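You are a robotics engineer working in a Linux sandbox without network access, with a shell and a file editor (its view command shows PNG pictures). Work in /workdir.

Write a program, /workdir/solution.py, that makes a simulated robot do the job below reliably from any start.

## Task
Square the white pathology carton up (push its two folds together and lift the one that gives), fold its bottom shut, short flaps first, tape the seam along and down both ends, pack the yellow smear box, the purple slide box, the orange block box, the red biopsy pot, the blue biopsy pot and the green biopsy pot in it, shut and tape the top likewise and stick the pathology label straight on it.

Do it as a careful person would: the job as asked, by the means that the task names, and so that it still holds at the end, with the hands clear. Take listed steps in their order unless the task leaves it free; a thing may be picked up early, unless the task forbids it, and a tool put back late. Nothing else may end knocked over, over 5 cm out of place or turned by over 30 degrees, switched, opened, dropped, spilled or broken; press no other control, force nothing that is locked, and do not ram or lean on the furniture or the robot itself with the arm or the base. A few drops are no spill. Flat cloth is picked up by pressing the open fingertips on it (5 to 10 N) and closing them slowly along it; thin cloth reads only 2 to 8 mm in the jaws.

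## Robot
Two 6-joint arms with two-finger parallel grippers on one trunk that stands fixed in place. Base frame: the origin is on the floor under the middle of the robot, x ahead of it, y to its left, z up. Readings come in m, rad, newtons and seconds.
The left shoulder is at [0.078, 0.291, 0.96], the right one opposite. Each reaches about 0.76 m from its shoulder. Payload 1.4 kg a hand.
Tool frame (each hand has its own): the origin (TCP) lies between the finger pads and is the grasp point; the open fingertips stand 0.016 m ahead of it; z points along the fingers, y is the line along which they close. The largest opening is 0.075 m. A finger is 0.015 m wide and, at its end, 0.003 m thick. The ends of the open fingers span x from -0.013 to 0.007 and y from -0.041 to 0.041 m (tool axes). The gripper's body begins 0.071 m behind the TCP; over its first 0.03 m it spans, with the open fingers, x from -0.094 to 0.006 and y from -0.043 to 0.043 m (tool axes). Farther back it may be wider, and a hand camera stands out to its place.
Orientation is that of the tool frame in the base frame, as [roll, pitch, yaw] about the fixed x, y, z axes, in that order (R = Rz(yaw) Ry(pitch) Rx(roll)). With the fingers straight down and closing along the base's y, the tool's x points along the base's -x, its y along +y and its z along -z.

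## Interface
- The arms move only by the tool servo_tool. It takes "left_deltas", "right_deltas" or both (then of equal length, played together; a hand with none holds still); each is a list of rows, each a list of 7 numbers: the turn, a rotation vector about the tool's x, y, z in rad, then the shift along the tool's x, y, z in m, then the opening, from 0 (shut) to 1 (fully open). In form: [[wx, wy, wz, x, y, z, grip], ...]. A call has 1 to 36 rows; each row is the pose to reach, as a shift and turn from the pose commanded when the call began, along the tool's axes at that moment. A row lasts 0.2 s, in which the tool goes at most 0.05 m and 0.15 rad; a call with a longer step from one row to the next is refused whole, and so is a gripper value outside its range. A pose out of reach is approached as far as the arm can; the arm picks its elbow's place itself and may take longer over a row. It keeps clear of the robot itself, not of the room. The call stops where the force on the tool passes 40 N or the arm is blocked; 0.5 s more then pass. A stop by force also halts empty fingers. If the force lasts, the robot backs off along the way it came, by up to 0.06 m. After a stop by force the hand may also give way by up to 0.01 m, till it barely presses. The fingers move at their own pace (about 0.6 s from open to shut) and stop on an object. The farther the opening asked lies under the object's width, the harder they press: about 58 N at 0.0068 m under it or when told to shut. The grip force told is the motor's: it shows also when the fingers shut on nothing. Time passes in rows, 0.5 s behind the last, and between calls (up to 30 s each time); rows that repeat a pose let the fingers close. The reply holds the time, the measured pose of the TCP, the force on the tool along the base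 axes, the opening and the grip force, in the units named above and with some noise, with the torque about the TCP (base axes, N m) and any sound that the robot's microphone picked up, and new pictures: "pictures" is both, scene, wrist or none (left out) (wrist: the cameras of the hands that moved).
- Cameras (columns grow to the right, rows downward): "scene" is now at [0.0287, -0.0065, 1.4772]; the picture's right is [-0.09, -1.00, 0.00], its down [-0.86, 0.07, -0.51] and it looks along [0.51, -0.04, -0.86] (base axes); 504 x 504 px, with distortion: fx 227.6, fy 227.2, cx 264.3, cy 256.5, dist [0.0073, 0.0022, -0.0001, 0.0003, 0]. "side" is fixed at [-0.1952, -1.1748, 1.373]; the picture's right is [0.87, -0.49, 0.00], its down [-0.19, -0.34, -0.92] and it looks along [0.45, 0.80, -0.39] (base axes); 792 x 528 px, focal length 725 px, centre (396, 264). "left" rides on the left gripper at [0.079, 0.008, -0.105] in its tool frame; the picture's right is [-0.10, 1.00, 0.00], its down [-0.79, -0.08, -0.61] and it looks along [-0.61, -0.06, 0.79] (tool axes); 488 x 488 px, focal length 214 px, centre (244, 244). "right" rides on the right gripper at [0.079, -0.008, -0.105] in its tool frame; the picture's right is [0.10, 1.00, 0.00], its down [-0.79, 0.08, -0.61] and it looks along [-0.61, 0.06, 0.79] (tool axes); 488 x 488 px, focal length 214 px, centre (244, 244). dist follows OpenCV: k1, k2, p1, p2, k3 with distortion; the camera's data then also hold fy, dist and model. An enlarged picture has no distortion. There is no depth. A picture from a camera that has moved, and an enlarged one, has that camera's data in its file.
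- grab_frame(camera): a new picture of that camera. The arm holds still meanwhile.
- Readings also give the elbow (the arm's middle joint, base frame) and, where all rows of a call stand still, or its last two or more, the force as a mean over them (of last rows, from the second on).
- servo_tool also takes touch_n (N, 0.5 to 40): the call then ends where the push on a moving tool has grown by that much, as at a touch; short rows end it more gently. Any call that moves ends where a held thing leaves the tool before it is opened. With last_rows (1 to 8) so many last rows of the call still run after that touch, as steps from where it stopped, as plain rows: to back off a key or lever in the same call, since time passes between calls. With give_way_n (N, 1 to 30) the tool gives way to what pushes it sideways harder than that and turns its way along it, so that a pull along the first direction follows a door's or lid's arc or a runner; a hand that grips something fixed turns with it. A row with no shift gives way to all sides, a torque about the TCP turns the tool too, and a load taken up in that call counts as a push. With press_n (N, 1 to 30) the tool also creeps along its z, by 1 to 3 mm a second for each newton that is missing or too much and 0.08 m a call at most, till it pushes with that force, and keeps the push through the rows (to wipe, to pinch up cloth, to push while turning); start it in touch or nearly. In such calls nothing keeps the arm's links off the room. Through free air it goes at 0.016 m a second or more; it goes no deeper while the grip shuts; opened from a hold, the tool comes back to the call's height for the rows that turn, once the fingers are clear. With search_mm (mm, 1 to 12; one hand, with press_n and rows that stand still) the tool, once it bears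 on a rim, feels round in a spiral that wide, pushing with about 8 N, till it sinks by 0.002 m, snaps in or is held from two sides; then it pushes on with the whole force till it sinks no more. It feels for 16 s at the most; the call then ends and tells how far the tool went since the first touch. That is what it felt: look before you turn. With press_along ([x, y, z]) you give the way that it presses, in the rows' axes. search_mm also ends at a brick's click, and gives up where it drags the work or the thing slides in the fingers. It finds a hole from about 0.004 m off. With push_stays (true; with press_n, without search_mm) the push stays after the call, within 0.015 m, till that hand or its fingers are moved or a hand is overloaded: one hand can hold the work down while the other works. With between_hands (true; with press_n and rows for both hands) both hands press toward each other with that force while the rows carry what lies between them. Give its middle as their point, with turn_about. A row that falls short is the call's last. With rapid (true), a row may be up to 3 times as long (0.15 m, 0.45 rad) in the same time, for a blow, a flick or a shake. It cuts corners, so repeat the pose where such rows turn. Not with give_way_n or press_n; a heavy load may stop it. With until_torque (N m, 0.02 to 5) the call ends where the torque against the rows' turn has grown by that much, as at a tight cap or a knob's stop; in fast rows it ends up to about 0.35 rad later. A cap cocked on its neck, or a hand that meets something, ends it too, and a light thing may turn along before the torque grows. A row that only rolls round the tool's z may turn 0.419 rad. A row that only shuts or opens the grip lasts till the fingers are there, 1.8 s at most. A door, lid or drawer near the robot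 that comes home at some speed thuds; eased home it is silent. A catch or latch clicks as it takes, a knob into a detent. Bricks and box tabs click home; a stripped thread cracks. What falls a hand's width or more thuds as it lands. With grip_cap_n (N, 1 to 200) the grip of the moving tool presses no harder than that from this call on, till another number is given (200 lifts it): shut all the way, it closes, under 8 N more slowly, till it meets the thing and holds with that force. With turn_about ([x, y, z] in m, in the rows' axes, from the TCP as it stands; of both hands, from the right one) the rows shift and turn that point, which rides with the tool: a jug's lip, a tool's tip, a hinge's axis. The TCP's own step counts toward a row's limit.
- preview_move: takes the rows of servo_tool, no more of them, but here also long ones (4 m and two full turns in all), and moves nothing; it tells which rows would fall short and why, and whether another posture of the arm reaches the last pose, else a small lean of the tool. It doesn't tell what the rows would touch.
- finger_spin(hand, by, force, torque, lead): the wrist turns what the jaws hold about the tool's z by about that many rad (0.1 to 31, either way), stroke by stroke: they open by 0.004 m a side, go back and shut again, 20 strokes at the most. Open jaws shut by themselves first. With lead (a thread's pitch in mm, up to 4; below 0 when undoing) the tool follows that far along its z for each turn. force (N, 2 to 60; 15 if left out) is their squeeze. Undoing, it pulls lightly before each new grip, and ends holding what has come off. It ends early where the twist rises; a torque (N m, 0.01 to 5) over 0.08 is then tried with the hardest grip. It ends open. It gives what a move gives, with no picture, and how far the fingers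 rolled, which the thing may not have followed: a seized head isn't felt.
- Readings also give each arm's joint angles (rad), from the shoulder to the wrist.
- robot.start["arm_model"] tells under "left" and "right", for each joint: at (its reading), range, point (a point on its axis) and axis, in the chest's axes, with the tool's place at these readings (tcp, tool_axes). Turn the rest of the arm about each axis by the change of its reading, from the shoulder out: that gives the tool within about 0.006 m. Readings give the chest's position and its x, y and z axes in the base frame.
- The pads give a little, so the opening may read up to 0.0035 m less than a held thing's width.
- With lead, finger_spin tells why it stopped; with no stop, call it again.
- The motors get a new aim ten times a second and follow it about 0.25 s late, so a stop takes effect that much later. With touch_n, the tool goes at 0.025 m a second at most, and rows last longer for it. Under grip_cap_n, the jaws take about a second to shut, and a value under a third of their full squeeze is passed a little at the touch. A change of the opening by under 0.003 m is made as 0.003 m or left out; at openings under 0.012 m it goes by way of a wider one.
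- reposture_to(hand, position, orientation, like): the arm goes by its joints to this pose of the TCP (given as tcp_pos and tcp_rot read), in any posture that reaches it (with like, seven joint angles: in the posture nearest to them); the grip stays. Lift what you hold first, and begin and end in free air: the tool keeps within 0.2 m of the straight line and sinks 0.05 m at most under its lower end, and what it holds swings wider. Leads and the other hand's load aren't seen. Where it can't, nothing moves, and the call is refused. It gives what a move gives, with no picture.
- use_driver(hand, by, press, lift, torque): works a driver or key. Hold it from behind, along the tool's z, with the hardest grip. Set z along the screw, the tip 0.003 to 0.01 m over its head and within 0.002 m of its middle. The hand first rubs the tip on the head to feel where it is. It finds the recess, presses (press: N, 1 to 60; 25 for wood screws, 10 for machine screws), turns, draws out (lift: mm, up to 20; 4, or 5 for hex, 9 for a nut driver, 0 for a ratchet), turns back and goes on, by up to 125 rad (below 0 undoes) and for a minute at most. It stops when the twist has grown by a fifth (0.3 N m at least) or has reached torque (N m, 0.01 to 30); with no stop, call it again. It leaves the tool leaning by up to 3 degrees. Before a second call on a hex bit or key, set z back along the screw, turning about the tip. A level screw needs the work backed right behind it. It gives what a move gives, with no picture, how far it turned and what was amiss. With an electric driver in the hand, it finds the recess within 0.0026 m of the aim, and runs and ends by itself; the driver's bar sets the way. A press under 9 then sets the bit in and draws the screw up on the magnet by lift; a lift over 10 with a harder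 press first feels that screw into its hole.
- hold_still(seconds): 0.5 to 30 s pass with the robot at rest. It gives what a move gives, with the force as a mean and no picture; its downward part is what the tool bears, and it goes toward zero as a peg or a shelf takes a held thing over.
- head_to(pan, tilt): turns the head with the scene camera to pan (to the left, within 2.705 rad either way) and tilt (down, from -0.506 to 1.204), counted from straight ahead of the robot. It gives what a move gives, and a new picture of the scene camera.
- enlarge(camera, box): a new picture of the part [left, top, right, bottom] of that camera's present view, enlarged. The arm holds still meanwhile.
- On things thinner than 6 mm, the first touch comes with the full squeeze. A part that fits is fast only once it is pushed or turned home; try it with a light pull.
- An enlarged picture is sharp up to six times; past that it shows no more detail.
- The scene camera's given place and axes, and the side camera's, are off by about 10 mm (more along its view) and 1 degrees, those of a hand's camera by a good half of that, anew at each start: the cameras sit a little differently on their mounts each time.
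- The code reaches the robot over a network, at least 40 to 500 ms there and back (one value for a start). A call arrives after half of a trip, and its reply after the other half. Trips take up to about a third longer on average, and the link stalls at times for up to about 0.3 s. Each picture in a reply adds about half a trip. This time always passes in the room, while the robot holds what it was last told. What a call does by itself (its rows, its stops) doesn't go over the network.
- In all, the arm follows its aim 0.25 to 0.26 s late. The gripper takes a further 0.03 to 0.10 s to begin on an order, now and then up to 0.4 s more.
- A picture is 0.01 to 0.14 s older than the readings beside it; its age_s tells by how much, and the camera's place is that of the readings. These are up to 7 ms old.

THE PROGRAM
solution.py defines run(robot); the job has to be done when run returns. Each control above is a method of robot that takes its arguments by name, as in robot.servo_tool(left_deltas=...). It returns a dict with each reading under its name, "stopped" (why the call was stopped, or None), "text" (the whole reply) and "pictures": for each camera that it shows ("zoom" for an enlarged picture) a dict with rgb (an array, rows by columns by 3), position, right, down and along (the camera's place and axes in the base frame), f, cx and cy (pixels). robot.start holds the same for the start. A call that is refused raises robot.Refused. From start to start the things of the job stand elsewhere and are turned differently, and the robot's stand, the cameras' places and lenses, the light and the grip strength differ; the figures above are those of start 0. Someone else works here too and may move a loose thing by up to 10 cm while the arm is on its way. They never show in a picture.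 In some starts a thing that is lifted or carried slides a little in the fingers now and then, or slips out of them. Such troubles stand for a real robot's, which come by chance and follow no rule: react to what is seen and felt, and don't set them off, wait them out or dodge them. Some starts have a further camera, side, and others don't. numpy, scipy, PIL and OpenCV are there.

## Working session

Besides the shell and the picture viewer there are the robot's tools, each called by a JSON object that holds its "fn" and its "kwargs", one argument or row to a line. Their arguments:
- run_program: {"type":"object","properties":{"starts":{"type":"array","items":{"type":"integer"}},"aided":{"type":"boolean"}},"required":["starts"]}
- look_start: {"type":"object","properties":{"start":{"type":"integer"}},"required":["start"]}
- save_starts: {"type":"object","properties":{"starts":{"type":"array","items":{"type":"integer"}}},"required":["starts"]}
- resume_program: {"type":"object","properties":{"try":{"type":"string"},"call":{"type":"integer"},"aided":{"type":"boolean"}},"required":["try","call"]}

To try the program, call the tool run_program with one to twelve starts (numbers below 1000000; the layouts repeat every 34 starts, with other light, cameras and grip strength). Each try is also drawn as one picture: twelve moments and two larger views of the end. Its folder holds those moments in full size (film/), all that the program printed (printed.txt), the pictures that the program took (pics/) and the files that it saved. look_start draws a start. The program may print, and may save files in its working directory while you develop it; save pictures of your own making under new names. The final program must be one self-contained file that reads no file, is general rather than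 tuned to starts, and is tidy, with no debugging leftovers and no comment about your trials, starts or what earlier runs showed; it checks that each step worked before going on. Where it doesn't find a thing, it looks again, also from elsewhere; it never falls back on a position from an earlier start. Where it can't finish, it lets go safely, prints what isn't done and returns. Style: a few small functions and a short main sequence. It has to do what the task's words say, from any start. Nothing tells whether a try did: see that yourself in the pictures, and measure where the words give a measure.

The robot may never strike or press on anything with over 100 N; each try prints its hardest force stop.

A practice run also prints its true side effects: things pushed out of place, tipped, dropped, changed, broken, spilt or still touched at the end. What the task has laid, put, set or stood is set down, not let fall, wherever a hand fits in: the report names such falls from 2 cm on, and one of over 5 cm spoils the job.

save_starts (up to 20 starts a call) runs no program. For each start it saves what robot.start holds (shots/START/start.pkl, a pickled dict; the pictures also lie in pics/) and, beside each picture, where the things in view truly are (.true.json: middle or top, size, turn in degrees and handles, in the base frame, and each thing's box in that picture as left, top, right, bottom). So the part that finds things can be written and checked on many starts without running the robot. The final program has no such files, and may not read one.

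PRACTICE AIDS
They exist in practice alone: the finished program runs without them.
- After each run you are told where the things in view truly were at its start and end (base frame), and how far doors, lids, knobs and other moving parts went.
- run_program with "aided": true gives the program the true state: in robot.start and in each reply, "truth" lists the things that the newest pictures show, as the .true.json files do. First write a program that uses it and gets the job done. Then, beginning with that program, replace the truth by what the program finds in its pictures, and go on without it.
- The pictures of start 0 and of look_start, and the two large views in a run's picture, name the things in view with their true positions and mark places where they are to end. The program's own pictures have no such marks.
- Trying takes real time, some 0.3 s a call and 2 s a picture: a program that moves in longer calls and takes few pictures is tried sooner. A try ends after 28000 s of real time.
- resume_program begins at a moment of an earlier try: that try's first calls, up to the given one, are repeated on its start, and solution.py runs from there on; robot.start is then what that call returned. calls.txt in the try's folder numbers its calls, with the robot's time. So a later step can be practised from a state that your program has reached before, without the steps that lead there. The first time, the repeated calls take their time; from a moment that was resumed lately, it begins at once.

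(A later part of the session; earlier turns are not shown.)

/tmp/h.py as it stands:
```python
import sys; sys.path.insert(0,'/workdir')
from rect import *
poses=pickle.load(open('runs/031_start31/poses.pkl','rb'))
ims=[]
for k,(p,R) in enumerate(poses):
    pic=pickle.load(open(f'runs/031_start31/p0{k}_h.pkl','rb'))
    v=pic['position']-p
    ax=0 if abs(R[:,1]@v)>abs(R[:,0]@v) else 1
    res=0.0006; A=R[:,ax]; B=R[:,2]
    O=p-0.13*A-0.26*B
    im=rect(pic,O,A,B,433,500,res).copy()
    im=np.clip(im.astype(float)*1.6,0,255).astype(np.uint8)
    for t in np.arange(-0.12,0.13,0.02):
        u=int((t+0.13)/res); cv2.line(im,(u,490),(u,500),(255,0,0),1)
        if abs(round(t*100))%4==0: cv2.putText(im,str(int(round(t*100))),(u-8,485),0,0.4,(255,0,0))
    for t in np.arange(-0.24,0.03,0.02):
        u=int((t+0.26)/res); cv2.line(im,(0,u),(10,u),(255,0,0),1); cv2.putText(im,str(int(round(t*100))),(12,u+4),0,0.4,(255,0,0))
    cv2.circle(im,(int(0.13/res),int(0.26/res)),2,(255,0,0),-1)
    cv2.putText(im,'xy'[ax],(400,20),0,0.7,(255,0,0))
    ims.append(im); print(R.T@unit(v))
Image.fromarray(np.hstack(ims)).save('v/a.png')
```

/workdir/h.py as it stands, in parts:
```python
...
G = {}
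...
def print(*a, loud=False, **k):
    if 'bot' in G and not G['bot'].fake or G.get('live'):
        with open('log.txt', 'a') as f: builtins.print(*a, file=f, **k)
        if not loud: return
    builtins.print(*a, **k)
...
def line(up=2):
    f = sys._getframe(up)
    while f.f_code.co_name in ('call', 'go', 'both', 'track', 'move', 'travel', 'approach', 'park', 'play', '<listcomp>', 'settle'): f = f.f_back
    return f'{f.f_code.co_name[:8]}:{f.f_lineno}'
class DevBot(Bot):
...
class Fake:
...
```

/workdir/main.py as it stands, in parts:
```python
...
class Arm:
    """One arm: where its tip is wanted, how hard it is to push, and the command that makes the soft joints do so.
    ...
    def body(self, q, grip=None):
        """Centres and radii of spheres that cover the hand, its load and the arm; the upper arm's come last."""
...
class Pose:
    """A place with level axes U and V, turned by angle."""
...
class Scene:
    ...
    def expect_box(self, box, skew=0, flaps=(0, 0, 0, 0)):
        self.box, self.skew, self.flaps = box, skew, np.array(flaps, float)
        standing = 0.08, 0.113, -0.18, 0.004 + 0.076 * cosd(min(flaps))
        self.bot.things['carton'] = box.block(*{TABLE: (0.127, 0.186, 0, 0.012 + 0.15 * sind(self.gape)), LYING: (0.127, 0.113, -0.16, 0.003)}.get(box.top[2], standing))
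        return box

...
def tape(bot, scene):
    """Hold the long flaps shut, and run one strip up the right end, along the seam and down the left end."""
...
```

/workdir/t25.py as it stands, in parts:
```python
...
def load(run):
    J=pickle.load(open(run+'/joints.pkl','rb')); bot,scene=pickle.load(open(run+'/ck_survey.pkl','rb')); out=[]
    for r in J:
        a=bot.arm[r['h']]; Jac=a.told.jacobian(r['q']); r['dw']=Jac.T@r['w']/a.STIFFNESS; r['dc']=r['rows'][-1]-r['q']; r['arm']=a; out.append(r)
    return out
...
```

```bash
cd /workdir && cat go.sh; cat src/z_main.py; cat > t38.py <<'E'
import os; os.environ['NOROUTE']='1'
from h import *
import h, copy
for ck in ('longs','longs2'):
  for x,y,a in ((0.503,-0.037,53),(0.503,-0.037,57),(0.503,-0.037,61),(0.503,-0.037,65),(0.503,-0.037,69),(0.49,-0.025,61),(0.49,-0.025,65),(0.515,-0.037,61),(0.503,-0.02,61),(0.503,-0.055,61)):
    bot,scene=pickle.load(open(f'runs/111_start71/ck_{ck}.pkl','rb')); robot=Fake(pickle.load(open('shots/3/start.pkl','rb'))); bot.robot=robot; robot.bot=bot; scene.__class__=FakeScene
    G.update(bot=bot,scene=scene); m.Arm.holds=lambda *a:True; bot.dry=True; bot.worst={}; bot.stage='tape'
    m.shift_box=lambda *a,**k:None
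    scene.expect_box(Pose((x,y),a,scene.box.top[2]),0,scene.flaps)
    gs=[]
    mv=DevBot.move
    def move(self,paths,**k):
        mv(self,paths,**k)
        if line(2).startswith(('tape_dow','roll_alo')) :
            R,L=self.arm['right'],self.arm['left']; p,rp=R.body(R.wanted); b,rb=L.body(L.wanted); gs.append((np.linalg.norm(p[82:143,None]-b[-13:],axis=2)-rp[82:143,None]-rb[-13:]).min())
    DevBot.move=move
    try: tape(bot,scene); msg=''
    except Trouble as e: msg=str(e)
    DevBot.move=mv
    print(ck,x,y,a,'elbow',round(min(gs)*1000) if gs else None,*[f'{k}={v[0]}@{v[1]}' for k,v in bot.worst.items() if k[1:]!='gap'],msg)
E
python t38.py
```

```text
#!/bin/bash
# go.sh "runs/N stage"|"" until "talk,stages" [start|all]: build, configure the dev stub, dry run; ONLY=a,b picks the steps
cd /workdir; ./build.sh; export OMP_NUM_THREADS=1 OPENBLAS_NUM_THREADS=1
printf "import sys; sys.path.insert(0,'/workdir')\nfrom h import staged\ndef run(robot): staged(robot)\n" > solution.py
python - "$1" "$2" "$3" "$ONLY" <<'Q'
import sys,json; json.dump({'from':sys.argv[1],'until':sys.argv[2],'talk':sys.argv[3].split(','),'only':[s for s in sys.argv[4].split(',') if s]},open('/workdir/conf.json','w'))
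Q
[ "$4" = none ] || python h.py $4 2>&1 | tail -${TAIL:-36} | cut -c1-${CUT:-220}


NAMES = 'survey calL calR square stand shorts gunturn longs tape tipover stand2 yellow purple orange red swap shift blue green shorts2 longs2 tape2 turn gunback stick rub'.split()
STEPS = [(name, lambda bot, scene, step=step: persist(bot, scene, *step)) for name, step in zip(NAMES, sum(JOB.values(), []))]
longs 0.503 -0.037 53 elbow 26 lslack=0.414@tape:1858 rslack=0.427@roll_alo:1769 
longs 0.503 -0.037 57 elbow 47 lslack=0.446@tape:1858 rslack=0.397@roll_alo:1769 
longs 0.503 -0.037 61 elbow 67 lslack=0.487@tape:1858 rslack=0.375@roll_alo:1769 dev=4@rtape_up:1779 
longs 0.503 -0.037 65 elbow 87 lslack=0.535@tape:1858 rslack=0.362@roll_alo:1769 dev=7@rtape_up:1779 
longs 0.503 -0.037 69 elbow 95 lslack=0.591@tape:1858 rslack=0.28@roll_alo:1769 dev=11@rtape_up:1779 
longs 0.49 -0.025 61 elbow 63 lslack=0.474@tape:1858 rslack=0.382@roll_alo:1769 
longs 0.49 -0.025 65 elbow 83 lslack=0.521@tape:1858 rslack=0.365@roll_alo:1769 dev=5@rtape_up:1779 
longs 0.515 -0.037 61 elbow 65 lslack=0.484@tape:1858 rslack=0.378@roll_alo:1769 dev=6@rtape_up:1779 
longs 0.503 -0.02 61 elbow 58 lslack=0.466@tape:1858 rslack=0.389@roll_alo:1769 dev=4@rtape_up:1779 
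longs 0.503 -0.055 61 elbow 76 lslack=0.51@tape:1858 rslack=0.365@roll_alo:1769 dev=4@rtape_up:1779 
longs2 0.503 -0.037 53 elbow 26 lslack=0.414@tape:1858 rslack=0.362@tape_dow:1830 
longs2 0.503 -0.037 57 elbow 44 lslack=0.446@tape:1858 rslack=0.332@tape_dow:1830 
longs2 0.503 -0.037 61 elbow 63 lslack=0.487@tape:1858 rslack=0.285@roll_alo:1769 
longs2 0.503 -0.037 65 elbow 81 lslack=0.535@tape:1858 rslack=0.235@roll_alo:1769 dev=6@rtape_up:1779 
longs2 0.503 -0.037 69 elbow 93 lslack=0.591@tape:1858 rslack=0.189@roll_alo:1769 dev=9@rtape_up:1779 
longs2 0.49 -0.025 61 elbow 63 lslack=0.474@tape:1858 rslack=0.303@roll_alo:1769 
longs2 0.49 -0.025 65 elbow 80 lslack=0.521@tape:1858 rslack=0.251@roll_alo:1769 dev=3@rtape_up:1779 
longs2 0.515 -0.037 61 elbow 59 lslack=0.484@tape:1858 rslack=0.292@roll_alo:1769 dev=4@rtape_up:1779 
longs2 0.503 -0.02 61 elbow 57 lslack=0.466@tape:1858 rslack=0.32@roll_alo:1769 
longs2 0.503 -0.055 61 elbow 70 lslack=0.51@tape:1858 rslack=0.249@roll_alo:1769 
```

```bash
cd /workdir && for x in "88 299 312" "88 355 364" "77 382 390" "77 842 853" "77 1203 1210" "77 1233 1243" "87 148 153"; do set -- $x; echo "-- $1"; awk -v a=$2 -v b=$3 '$1>=a && $1<=b' runs/111_start$1/trace.txt | cut -c1-200; done; python - <<'E'
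import pickle,numpy as np
from main import *
a=Arm('left',pickle.load(open('/workdir/shots/3/start.pkl','rb'))); print(a.chain.low,a.chain.high)
E
```

```text
-- 88
299 square square_u:1337 r[220 -591 972]e[0 2 -12]F[0 0 0]w75 q[-92 15 161 116 160 2][-1 0 4 -3 -2 0] 
305 stand carry:1390 l[262 548 1117]e[-2 367 217]F[0 0 0]w75 q[-87 16 107 150 160 -6][-207 72 -183 143 -71 86] 
306 stand withdraw:1221 l[258 549 1119]e[-6 -1 1]F[0 0 0]w75 q[-87 16 107 151 162 -6][0 -1 0 1 3 0] 
307 stand withdraw:1224 l[253 538 1155]e[-6 -5 15]F[0 0 0]w75 q[-86 8 102 151 162 -7][1 -3 -3 2 3 0] 
308 stand withdraw:1224 l[248 534 1176]e[-7 -3 14]F[0 0 0]w75 q[-85 4 98 152 165 -6][1 -2 -4 2 5 0] 
309 stand withdraw:1224 l[244 528 1199]e[-6 -4 15]F[0 0 0]w75 q[-84 0 94 152 166 -7][2 -2 -4 2 6 0] 
310 stand withdraw:1221 r[249 -566 986]e[-1 2 -5]F[0 0 0]w75 q[-93 14 162 115 159 1][0 0 2 -1 0 0] 
311 stand withdraw:1224 r[248 -566 1004]e[1 -1 -10]F[0 0 0]w75 q[-93 14 156 121 159 1][0 0 4 -4 0 0] 
312 stand withdraw:1224 r[242 -563 1026]e[-1 -2 -11]F[0 0 0]w75 q[-94 13 149 129 159 0][-1 -1 5 -5 -1 0] 
-- 88
355 stand withdraw:1225 l[219 545 1074]e[-7 -3 1]F[0 0 0]w75 q[-97 12 130 147 162 -7][0 0 0 2 2 0] 
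356 stand withdraw:1225 l[232 561 1003]e[-18 -9 3]F[0 0 0]w75 q[-97 11 159 116 160 -7][-1 -4 3 3 4 -1] 
357 stand withdraw:1225 r[250 -568 991]e[0 2 -9]F[0 0 0]w75 q[-92 15 160 116 161 1][0 0 3 -2 -1 -1] 
360 stand carry:1390 l[244 566 998]e[-6 -4 -2]F[0 0 0]w75 q[-96 14 158 113 158 -7][0 -2 2 0 1 0] 
361 stand carry:1390 l[241 559 1114]e[-22 381 214]F[0 0 0]w75 q[-95 14 110 149 158 -6][-217 68 -179 141 -74 85] 
362 stand withdraw:1221 l[238 554 1113]e[-4 -5 -1]F[0 0 0]w75 q[-95 14 110 151 158 -6][0 0 0 3 1 0] 
363 stand withdraw:1224 l[232 545 1143]e[-6 -7 6]F[0 0 0]w75 q[-95 7 107 152 158 -6][0 -2 0 2 1 0] 
364 stand withdraw:1224 l[228 540 1164]e[-5 -7 5]F[0 0 0]w75 q[-95 2 104 152 158 -6][0 -2 -1 2 1 0] 
-- 77
382 shorts plough:1427 l[399 110 875]e[-1 1 -2]F[0 0 0]w75 q[39 2 246 -24 111 -82][0 0 0 0 0 0] r[522 -170 954]e[1 2 2]F[0 0 0]w0 q[42 43 148 84 174 -156][0 0 0 0 0 0] 
383 shorts plough:1430 l[401 112 877]e[0 2 0]F[0 0 0]w75 q[38 2 245 -23 111 -83][-1 0 0 1 0 0] r[469 -49 918]e[-5 -1 -2]F[0 0 -4]w0 q[66 57 133 96 165 -134][1 0 1 1 2 0] 
385 shorts plough:1432 l[382 142 909]e[-4 -4 2]F[0 0 0]w75 q[29 -17 247 -1 102 -92][1 -1 0 0 0 1] r[508 -139 1019]e[3 -9 -8]F[0 0 0]w0 q[27 35 131 105 115 -169][-2 2 0 1 -1 -2] 
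388 shorts plough:1423 r[494 -156 1135]e[-6 -15 258]F[0 0 0]w75 q[19 45 70 151 103 -160][16 -38 -57 50 18 -269] 
389 shorts withdraw:1221 l[386 147 907]e[3 4 -4]F[0 0 0]w75 q[30 -17 246 -1 108 -92][1 0 0 0 6 0] 
390 shorts withdraw:1224 l[376 157 919]e[1 1 -7]F[0 0 0]w75 q[27 -25 246 10 106 -96][4 0 1 -1 8 -1] 
-- 77
842 yellow put_item:1959 l[443 -67 985]e[2 -2 -2]F[0 0 0]w49 q[74 63 104 80 136 -43][0 2 -4 2 -1 0] 
845 yellow lies_ins:1967 l[396 50 952]e[2 0 -5]F[0 0 0]w74 q[70 68 98 134 156 -56][0 6 -7 6 1 0] 
847 purple grip_ite:1902 l[405 45 1049]e[-82 -193 229]F[0 0 0]w56 q[70 63 67 150 156 -57][52 -5 -84 80 -1 -27] 
851 purple withdraw:1221 l[405 51 1065]e[0 6 16]F[0 0 0]w56 q[69 59 67 150 156 -59][-1 -4 0 0 0 -2] 
852 purple withdraw:1224 l[403 53 1075]e[2 3 3]F[0 0 0]w56 q[69 57 66 150 156 -59][-1 0 -1 1 0 -2] 
853 purple withdraw:1224 l[397 59 1101]e[-1 5 6]F[0 0 0]w56 q[69 50 67 150 157 -59][-1 -2 0 1 0 -1] 
-- 77
1203 longs2 press_sh:1526 r[496 -34 840]e[7 13 15]F[0 0 0]w75 q[46 62 164 30 122 -48][1 -2 0 -4 -2 0] 
1205 longs2 fold_lon:1541 l[447 59 876]e[-3 12 2]F[0 0 -4]w10 q[84 45 250 -118 214 -65][0 1 4 -10 6 14] 
1206 longs2 fold_lon:1543 r[513 -121 971]e[1 0 -1]F[0 0 0]w75 q[27 50 126 91 115 -64][0 -1 2 -2 0 -1] 
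1207 longs2 fold_lon:1545 l[433 45 851]e[-10 8 4]F[0 0 -6]w4 q[97 74 243 -143 232 -126][1 -3 6 -7 2 21] 
1208 longs2 fold_lon:1545 l[433 45 851]e[-10 8 4]F[0 0 -6]w4 q[97 74 243 -144 232 -126][1 -3 6 -7 2 20] 
1210 longs2 fold_lon:1547 l[452 34 863]e[2 -13 -11]F[0 0 0]w4 q[87 53 240 -111 212 -82][3 8 -5 -3 3 -3] 
-- 77
1233 longs2 fold_lon:1547 l[387 -55 872]e[-3 1 -3]F[0 0 0]w3 q[85 46 247 -115 173 72][0 0 1 -2 -1 -4] 
1234 longs2 let_go:1478 l[389 -51 869]e[-1 5 -5]F[0 0 0]w30 q[85 46 247 -113 176 71][0 0 1 0 1 -5] 
1235 longs2 let_go:1479 l[350 -15 899]e[5 4 8]F[0 0 0]w30 q[87 22 269 -113 179 73][-1 -3 0 1 1 -4] 
1236 longs2 fold_lon:1557 l[344 -17 895]e[-1 2 5]F[0 0 0]w30 q[88 22 270 -114 177 76][0 -2 1 1 -1 -1] 
1237 longs2 fold_lon:1557 l[310 554 1099]e[55 -22 113]F[0 0 0]w30 q[-70 23 100 149 177 2][24 12 -60 37 16 12] 
1240 longs2 withdraw:1221 l[309 554 1098]e[0 0 0]F[0 0 0]w30 q[-70 23 100 149 177 2][0 0 0 0 0 0] 
1241 longs2 withdraw:1224 l[309 554 1098]e[3 7 -22]F[0 0 0]w30 q[-70 23 100 149 177 2][-1 5 2 0 0 0] 
1242 longs2 withdraw:1224 l[302 545 1129]e[-1 5 -14]F[0 0 0]w30 q[-70 15 97 150 177 2][-2 3 1 1 -1 0] 
1243 longs2 withdraw:1224 l[302 536 1149]e[2 4 -16]F[0 0 0]w30 q[-68 12 94 151 177 2][-1 4 1 1 -1 0] 
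-- 87
148 square slide_fl:1248 l[361 144 791]e[-2 -1 1]F[0 0 0]w0 q[27 35 222 24 117 9][0 0 0 0 0 0] 
149 square slide_fl:1248 l[366 143 792]e[4 -2 2]F[0 0 0]w0 q[27 36 220 24 117 8][0 0 -1 0 0 -1] 
150 square slide_fl:1248 l[363 143 790]e[1 -1 0]F[0 0 0]w0 q[27 36 221 23 117 9][0 0 0 -1 0 0] 
151 square slide_fl:1250 l[361 145 753]e[-1 0 4]F[0 0 -6]w0 q[27 47 225 9 117 9][0 -1 0 2 0 0] r[291 -42 754]e[0 0 5]F[0 0 -6]w0 q[70 39 237 -1 143 115][0 -2 -1 3 0 0] 
152 square slide_fl:1251 l[413 163 754]e[8 0 5]F[0 0 -6]w0 q[26 46 232 -16 148 80][-1 -1 0 -3 -1 0] r[482 0 755]e[1 22 6]F[0 0 -6]w0 q[48 117 89 89 115 15][2 1 -2 -3 -6 0] 
153 square slide_fl:1252 l[420 157 802]e[15 -6 12]F[0 0 0]w0 q[27 31 229 -2 146 81][-1 -2 0 -6 -3 1] r[488 -2 809]e[7 21 19]F[0 0 0]w0 q[47 107 87 97 113 15][0 -4 1 -6 -8 0] 
[-2.58309 -1.53589  0.03491 -1.53589  0.03491 -2.05949] [3.01942 2.05949 3.05433 1.53589 3.10669 2.05949]
```

```bash
cd /workdir && for s in 77 96 88 99 74 91; do echo "-- $s"; sed -n '/== calR/,/== square/p' runs/111_start$s/log.txt | grep -v "fit .* flat" | cut -c1-330 | grep -v "^$" | head -14; done
```

```text
-- 77
== calR 139
   touch 0.368 0.0 0.744 0.749 -29.865 [ 0.429 -0.022  6.07 ] 0.0
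   a6 F8 slip0 z11   a8 F11 slip0 z16   a10 F14 slip0 z22   a11 F16 slip0 z26   NOTE 183 square ['stopped in row 3 (left hand): the force on the tool passed its limit at 40 N (the readings are from after the stop); the commanded pose is now the measured one']
   RETRY 183 square square_u:1323 lift_fol:1306 <genexpr:1306 gives:1301 stopped in row 3 (left hand): the force on the tool passed i
   fit 19 gape 0.93/137 [385 -8 -3 1] 
   fit 21 gape 0.95/91 [385 -8 -3 1] 
   fit 24 gape 0.88/94 [400 -10 0 1] 
   fit 26 gape 0.93/99 [406 -10 2 1] 
   fit 28 gape 0.89/93 [406 -11 2 1] 
   fit 30 gape 0.93/95 [411 -16 1 2] 
   fit 32 gape 0.93/96 [412 -16 1 1] 
   fit 34 gape 0.91/94 [412 -15 1 2] 
   fit 36 gape 0.95/94 [413 -15 1 1] 
   fit 38 gape 0.95/92 [413 -15 2 2] 
-- 96
== calR 141
   touch 0.365 0.003 0.742 0.748 -35.347 [ 0.429 -0.001  0.45 ] 0.0
   a6 F8 slip1 z12   a8 F11 slip1 z18   a10 F14 slip2 z23   a11 F16 slip1 z27   a11 F19 slip2 z28   a11 F22 slip3 z30   a16 F20 slip1 z41   a22 F15 slip-0 z55   a29 F12 slip-1 z67   a37 F9 slip-2 z85   NOTE 241 square ['stopped in row 3 (left hand): the force on the tool passed its limit at 40 N (the readings are from after the 
   RETRY 241 square square_u:1323 lift_fol:1306 <genexpr:1306 gives:1301 stopped in row 3 (left hand): the force on the tool passed i
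   fit 26 gape 0.90/136 [411 23 0 11] 
   fit 28 gape 0.92/89 [414 24 0 9] 
   fit 31 gape 0.89/98 [413 7 -1 6] 
   fit 33 gape 0.92/100 [411 6 -1 8] 
   fit 35 gape 0.91/98 [422 7 0 2] 
   touch 0.364 0.003 0.742 0.746 -35.347 [ 0.424  0.008 -0.276] 0.0
   a6 F8 slip2 z17   a8 F12 slip2 z26   a11 F15 slip2 z34   a11 F19 slip3 z37   a11 F22 slip4 z40   a11 F26 slip4 z41   a16 F20 slip62 z90   RETRY 312 square square_u:1323 lift_fol:1311 the carton does not open
   fit 38 gape 0.93/134 [421 11 2 11] 
   fit 40 gape 0.89/132 [420 11 2 12] 
   fit 42 gape 0.91/119 [425 12 1 9] 
-- 88
== calR 141
   touch 0.367 0.002 0.744 0.747 -35.348 [  0.383   0.08  -10.343] 0.0
   a6 F8 slip-0 z10   a7 F10 slip0 z15   a9 F12 slip0 z19   a10 F15 slip1 z24   a11 F17 slip0 z26   NOTE 240 square ['stopped in row 3 (right hand): the arm was blocked; the commanded pose is now the measured one']
   RETRY 240 square square_u:1323 lift_fol:1306 <genexpr:1306 gives:1301 stopped in row 3 (right hand): the arm was blocked; the comm
   touch 0.367 0.002 0.745 0.746 -35.348 [  0.369   0.083 -13.069] 0.0
   a6 F8 slip-0 z14   a7 F10 slip-0 z18   a8 F12 slip1 z23   a10 F14 slip0 z26   a11 F16 slip0 z30   a11 F18 slip1 z31   a16 F18 slip1 z44   a22 F15 slip-1 z58   a29 F12 slip-1 z71   a37 F9 slip-0 z90   a46 F8 slip1 z107   a55 F7 slip6 z125   29 square  bbf=0 btf=-0 bw=80 lbf=0 ltf=0 lw=100 rw=100 [0.387, 0.16, 0.743] -103.0 1 l
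   30 overfolded  bbf=0 btf=-0 bw=45 lw=135 rbf=0 rtf=0 rw=135 [0.383, 0.137, 0.742] -103.0 0 l[2 -1 2] r[-8 -33 19]
   31 left  bbf=0 lbf=0 ltf=0 lw=92 [0.391, 0.146, 0.742] -102.0 0 l[1 -1 3] r[0 2 -12]
== square 302
-- 99
== calR 139
   touch 0.362 0.001 0.742 0.743 -29.865 [ 0.429 -0.073  3.852] 0.0
   a6 F8 slip77 z21   RETRY 179 square square_u:1323 lift_fol:1311 the carton does not open
   fit 21 gape 0.92/93 [422 -69 2 2] 
   fit 23 gape 0.93/92 [425 -69 2 0] 
   touch 0.362 -0.0 0.742 0.743 -29.865 [ 0.425 -0.069  2.328] 0.0
   a6 F8 slip0 z13   a8 F12 slip0 z18   a11 F15 slip1 z28   a11 F19 slip1 z31   a11 F22 slip1 z32   a11 F26 slip1 z34   a16 F20 slip-0 z44   a22 F15 slip0 z56   a29 F12 slip-0 z71   a37 F9 slip0 z88   a46 F8 slip2 z105   a55 F7 slip4 z121   25 square  bbf=0 btf=0 bw=83 lbf=0 ltf=0 lw=97 rw=97 [0.426, 0.011, 0.743] -88.0 1 l[0 4 
   26 overfolded  bbf=0 btf=0 bw=45 lw=135 rbf=-0 rtf=-0 rw=135 [0.434, 0.008, 0.742] -88.0 0 r[5 -15 16]
   27 left   [0.433, 0.009, 0.742] -88.0 0 l[-3 -1 -2]
== square 252
-- 74
== calR 140
   touch 0.363 0.004 0.742 0.747 -24.326 [ 0.393  0.001 -2.752] 0.0
   a6 F8 slip0 z12   a8 F11 slip-0 z18   a10 F14 slip1 z23   a11 F16 slip1 z26   a11 F19 slip1 z27   a11 F22 slip1 z28   a16 F20 slip-0 z40   a22 F15 slip-2 z53   a29 F12 slip-2 z67   a37 F9 slip-2 z85   a46 F8 slip1 z106   a55 F7 slip5 z122   24 square  bbf=0 btf=0 bw=89 lbf=0 ltf=0 lw=91 rw=91 [0.4, 0.086, 0.743] -92.0 1 l[-1 
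   25 overfolded  bbf=0 btf=0 bw=45 lw=135 rbf=-0 rtf=-0 rw=135 [0.405, 0.081, 0.742] -92.0 0 l[-1 -2 -2] r[-5 -18 15]
   26 left  lbf=0 lw=92 [0.398, 0.076, 0.742] -95.0 0 l[-1 -1 -3] r[-1 1 3]
== square 248
-- 91
== calR 142
   touch 0.368 0.0 0.743 0.749 -35.347 [ 0.509 -0.083  4.635] 0.0
   a6 F8 slip1 z14   a8 F11 slip0 z18   a10 F14 slip2 z25   a11 F16 slip2 z29   a11 F19 slip2 z31   a11 F22 slip3 z33   a16 F20 slip2 z44   a22 F15 slip1 z57   a29 F12 slip-0 z70   a37 F9 slip-1 z87   a46 F8 slip-3 z103   a55 F7 slip-2 z121   19 square  bbf=0 btf=0 bw=77 lbf=0 ltf=0 lw=103 rw=103 [0.506, -0.001, 0.743] -86.0 1 l
   20 overfolded  bbf=0 btf=0 bw=45 lw=135 rbf=-0 rtf=-0 rw=135 [0.507, -0.016, 0.742] -85.0 0 r[-7 -26 20]
   21 left   [0.508, -0.016, 0.742] -87.0 0 l[1 0 4]
== square 206
```

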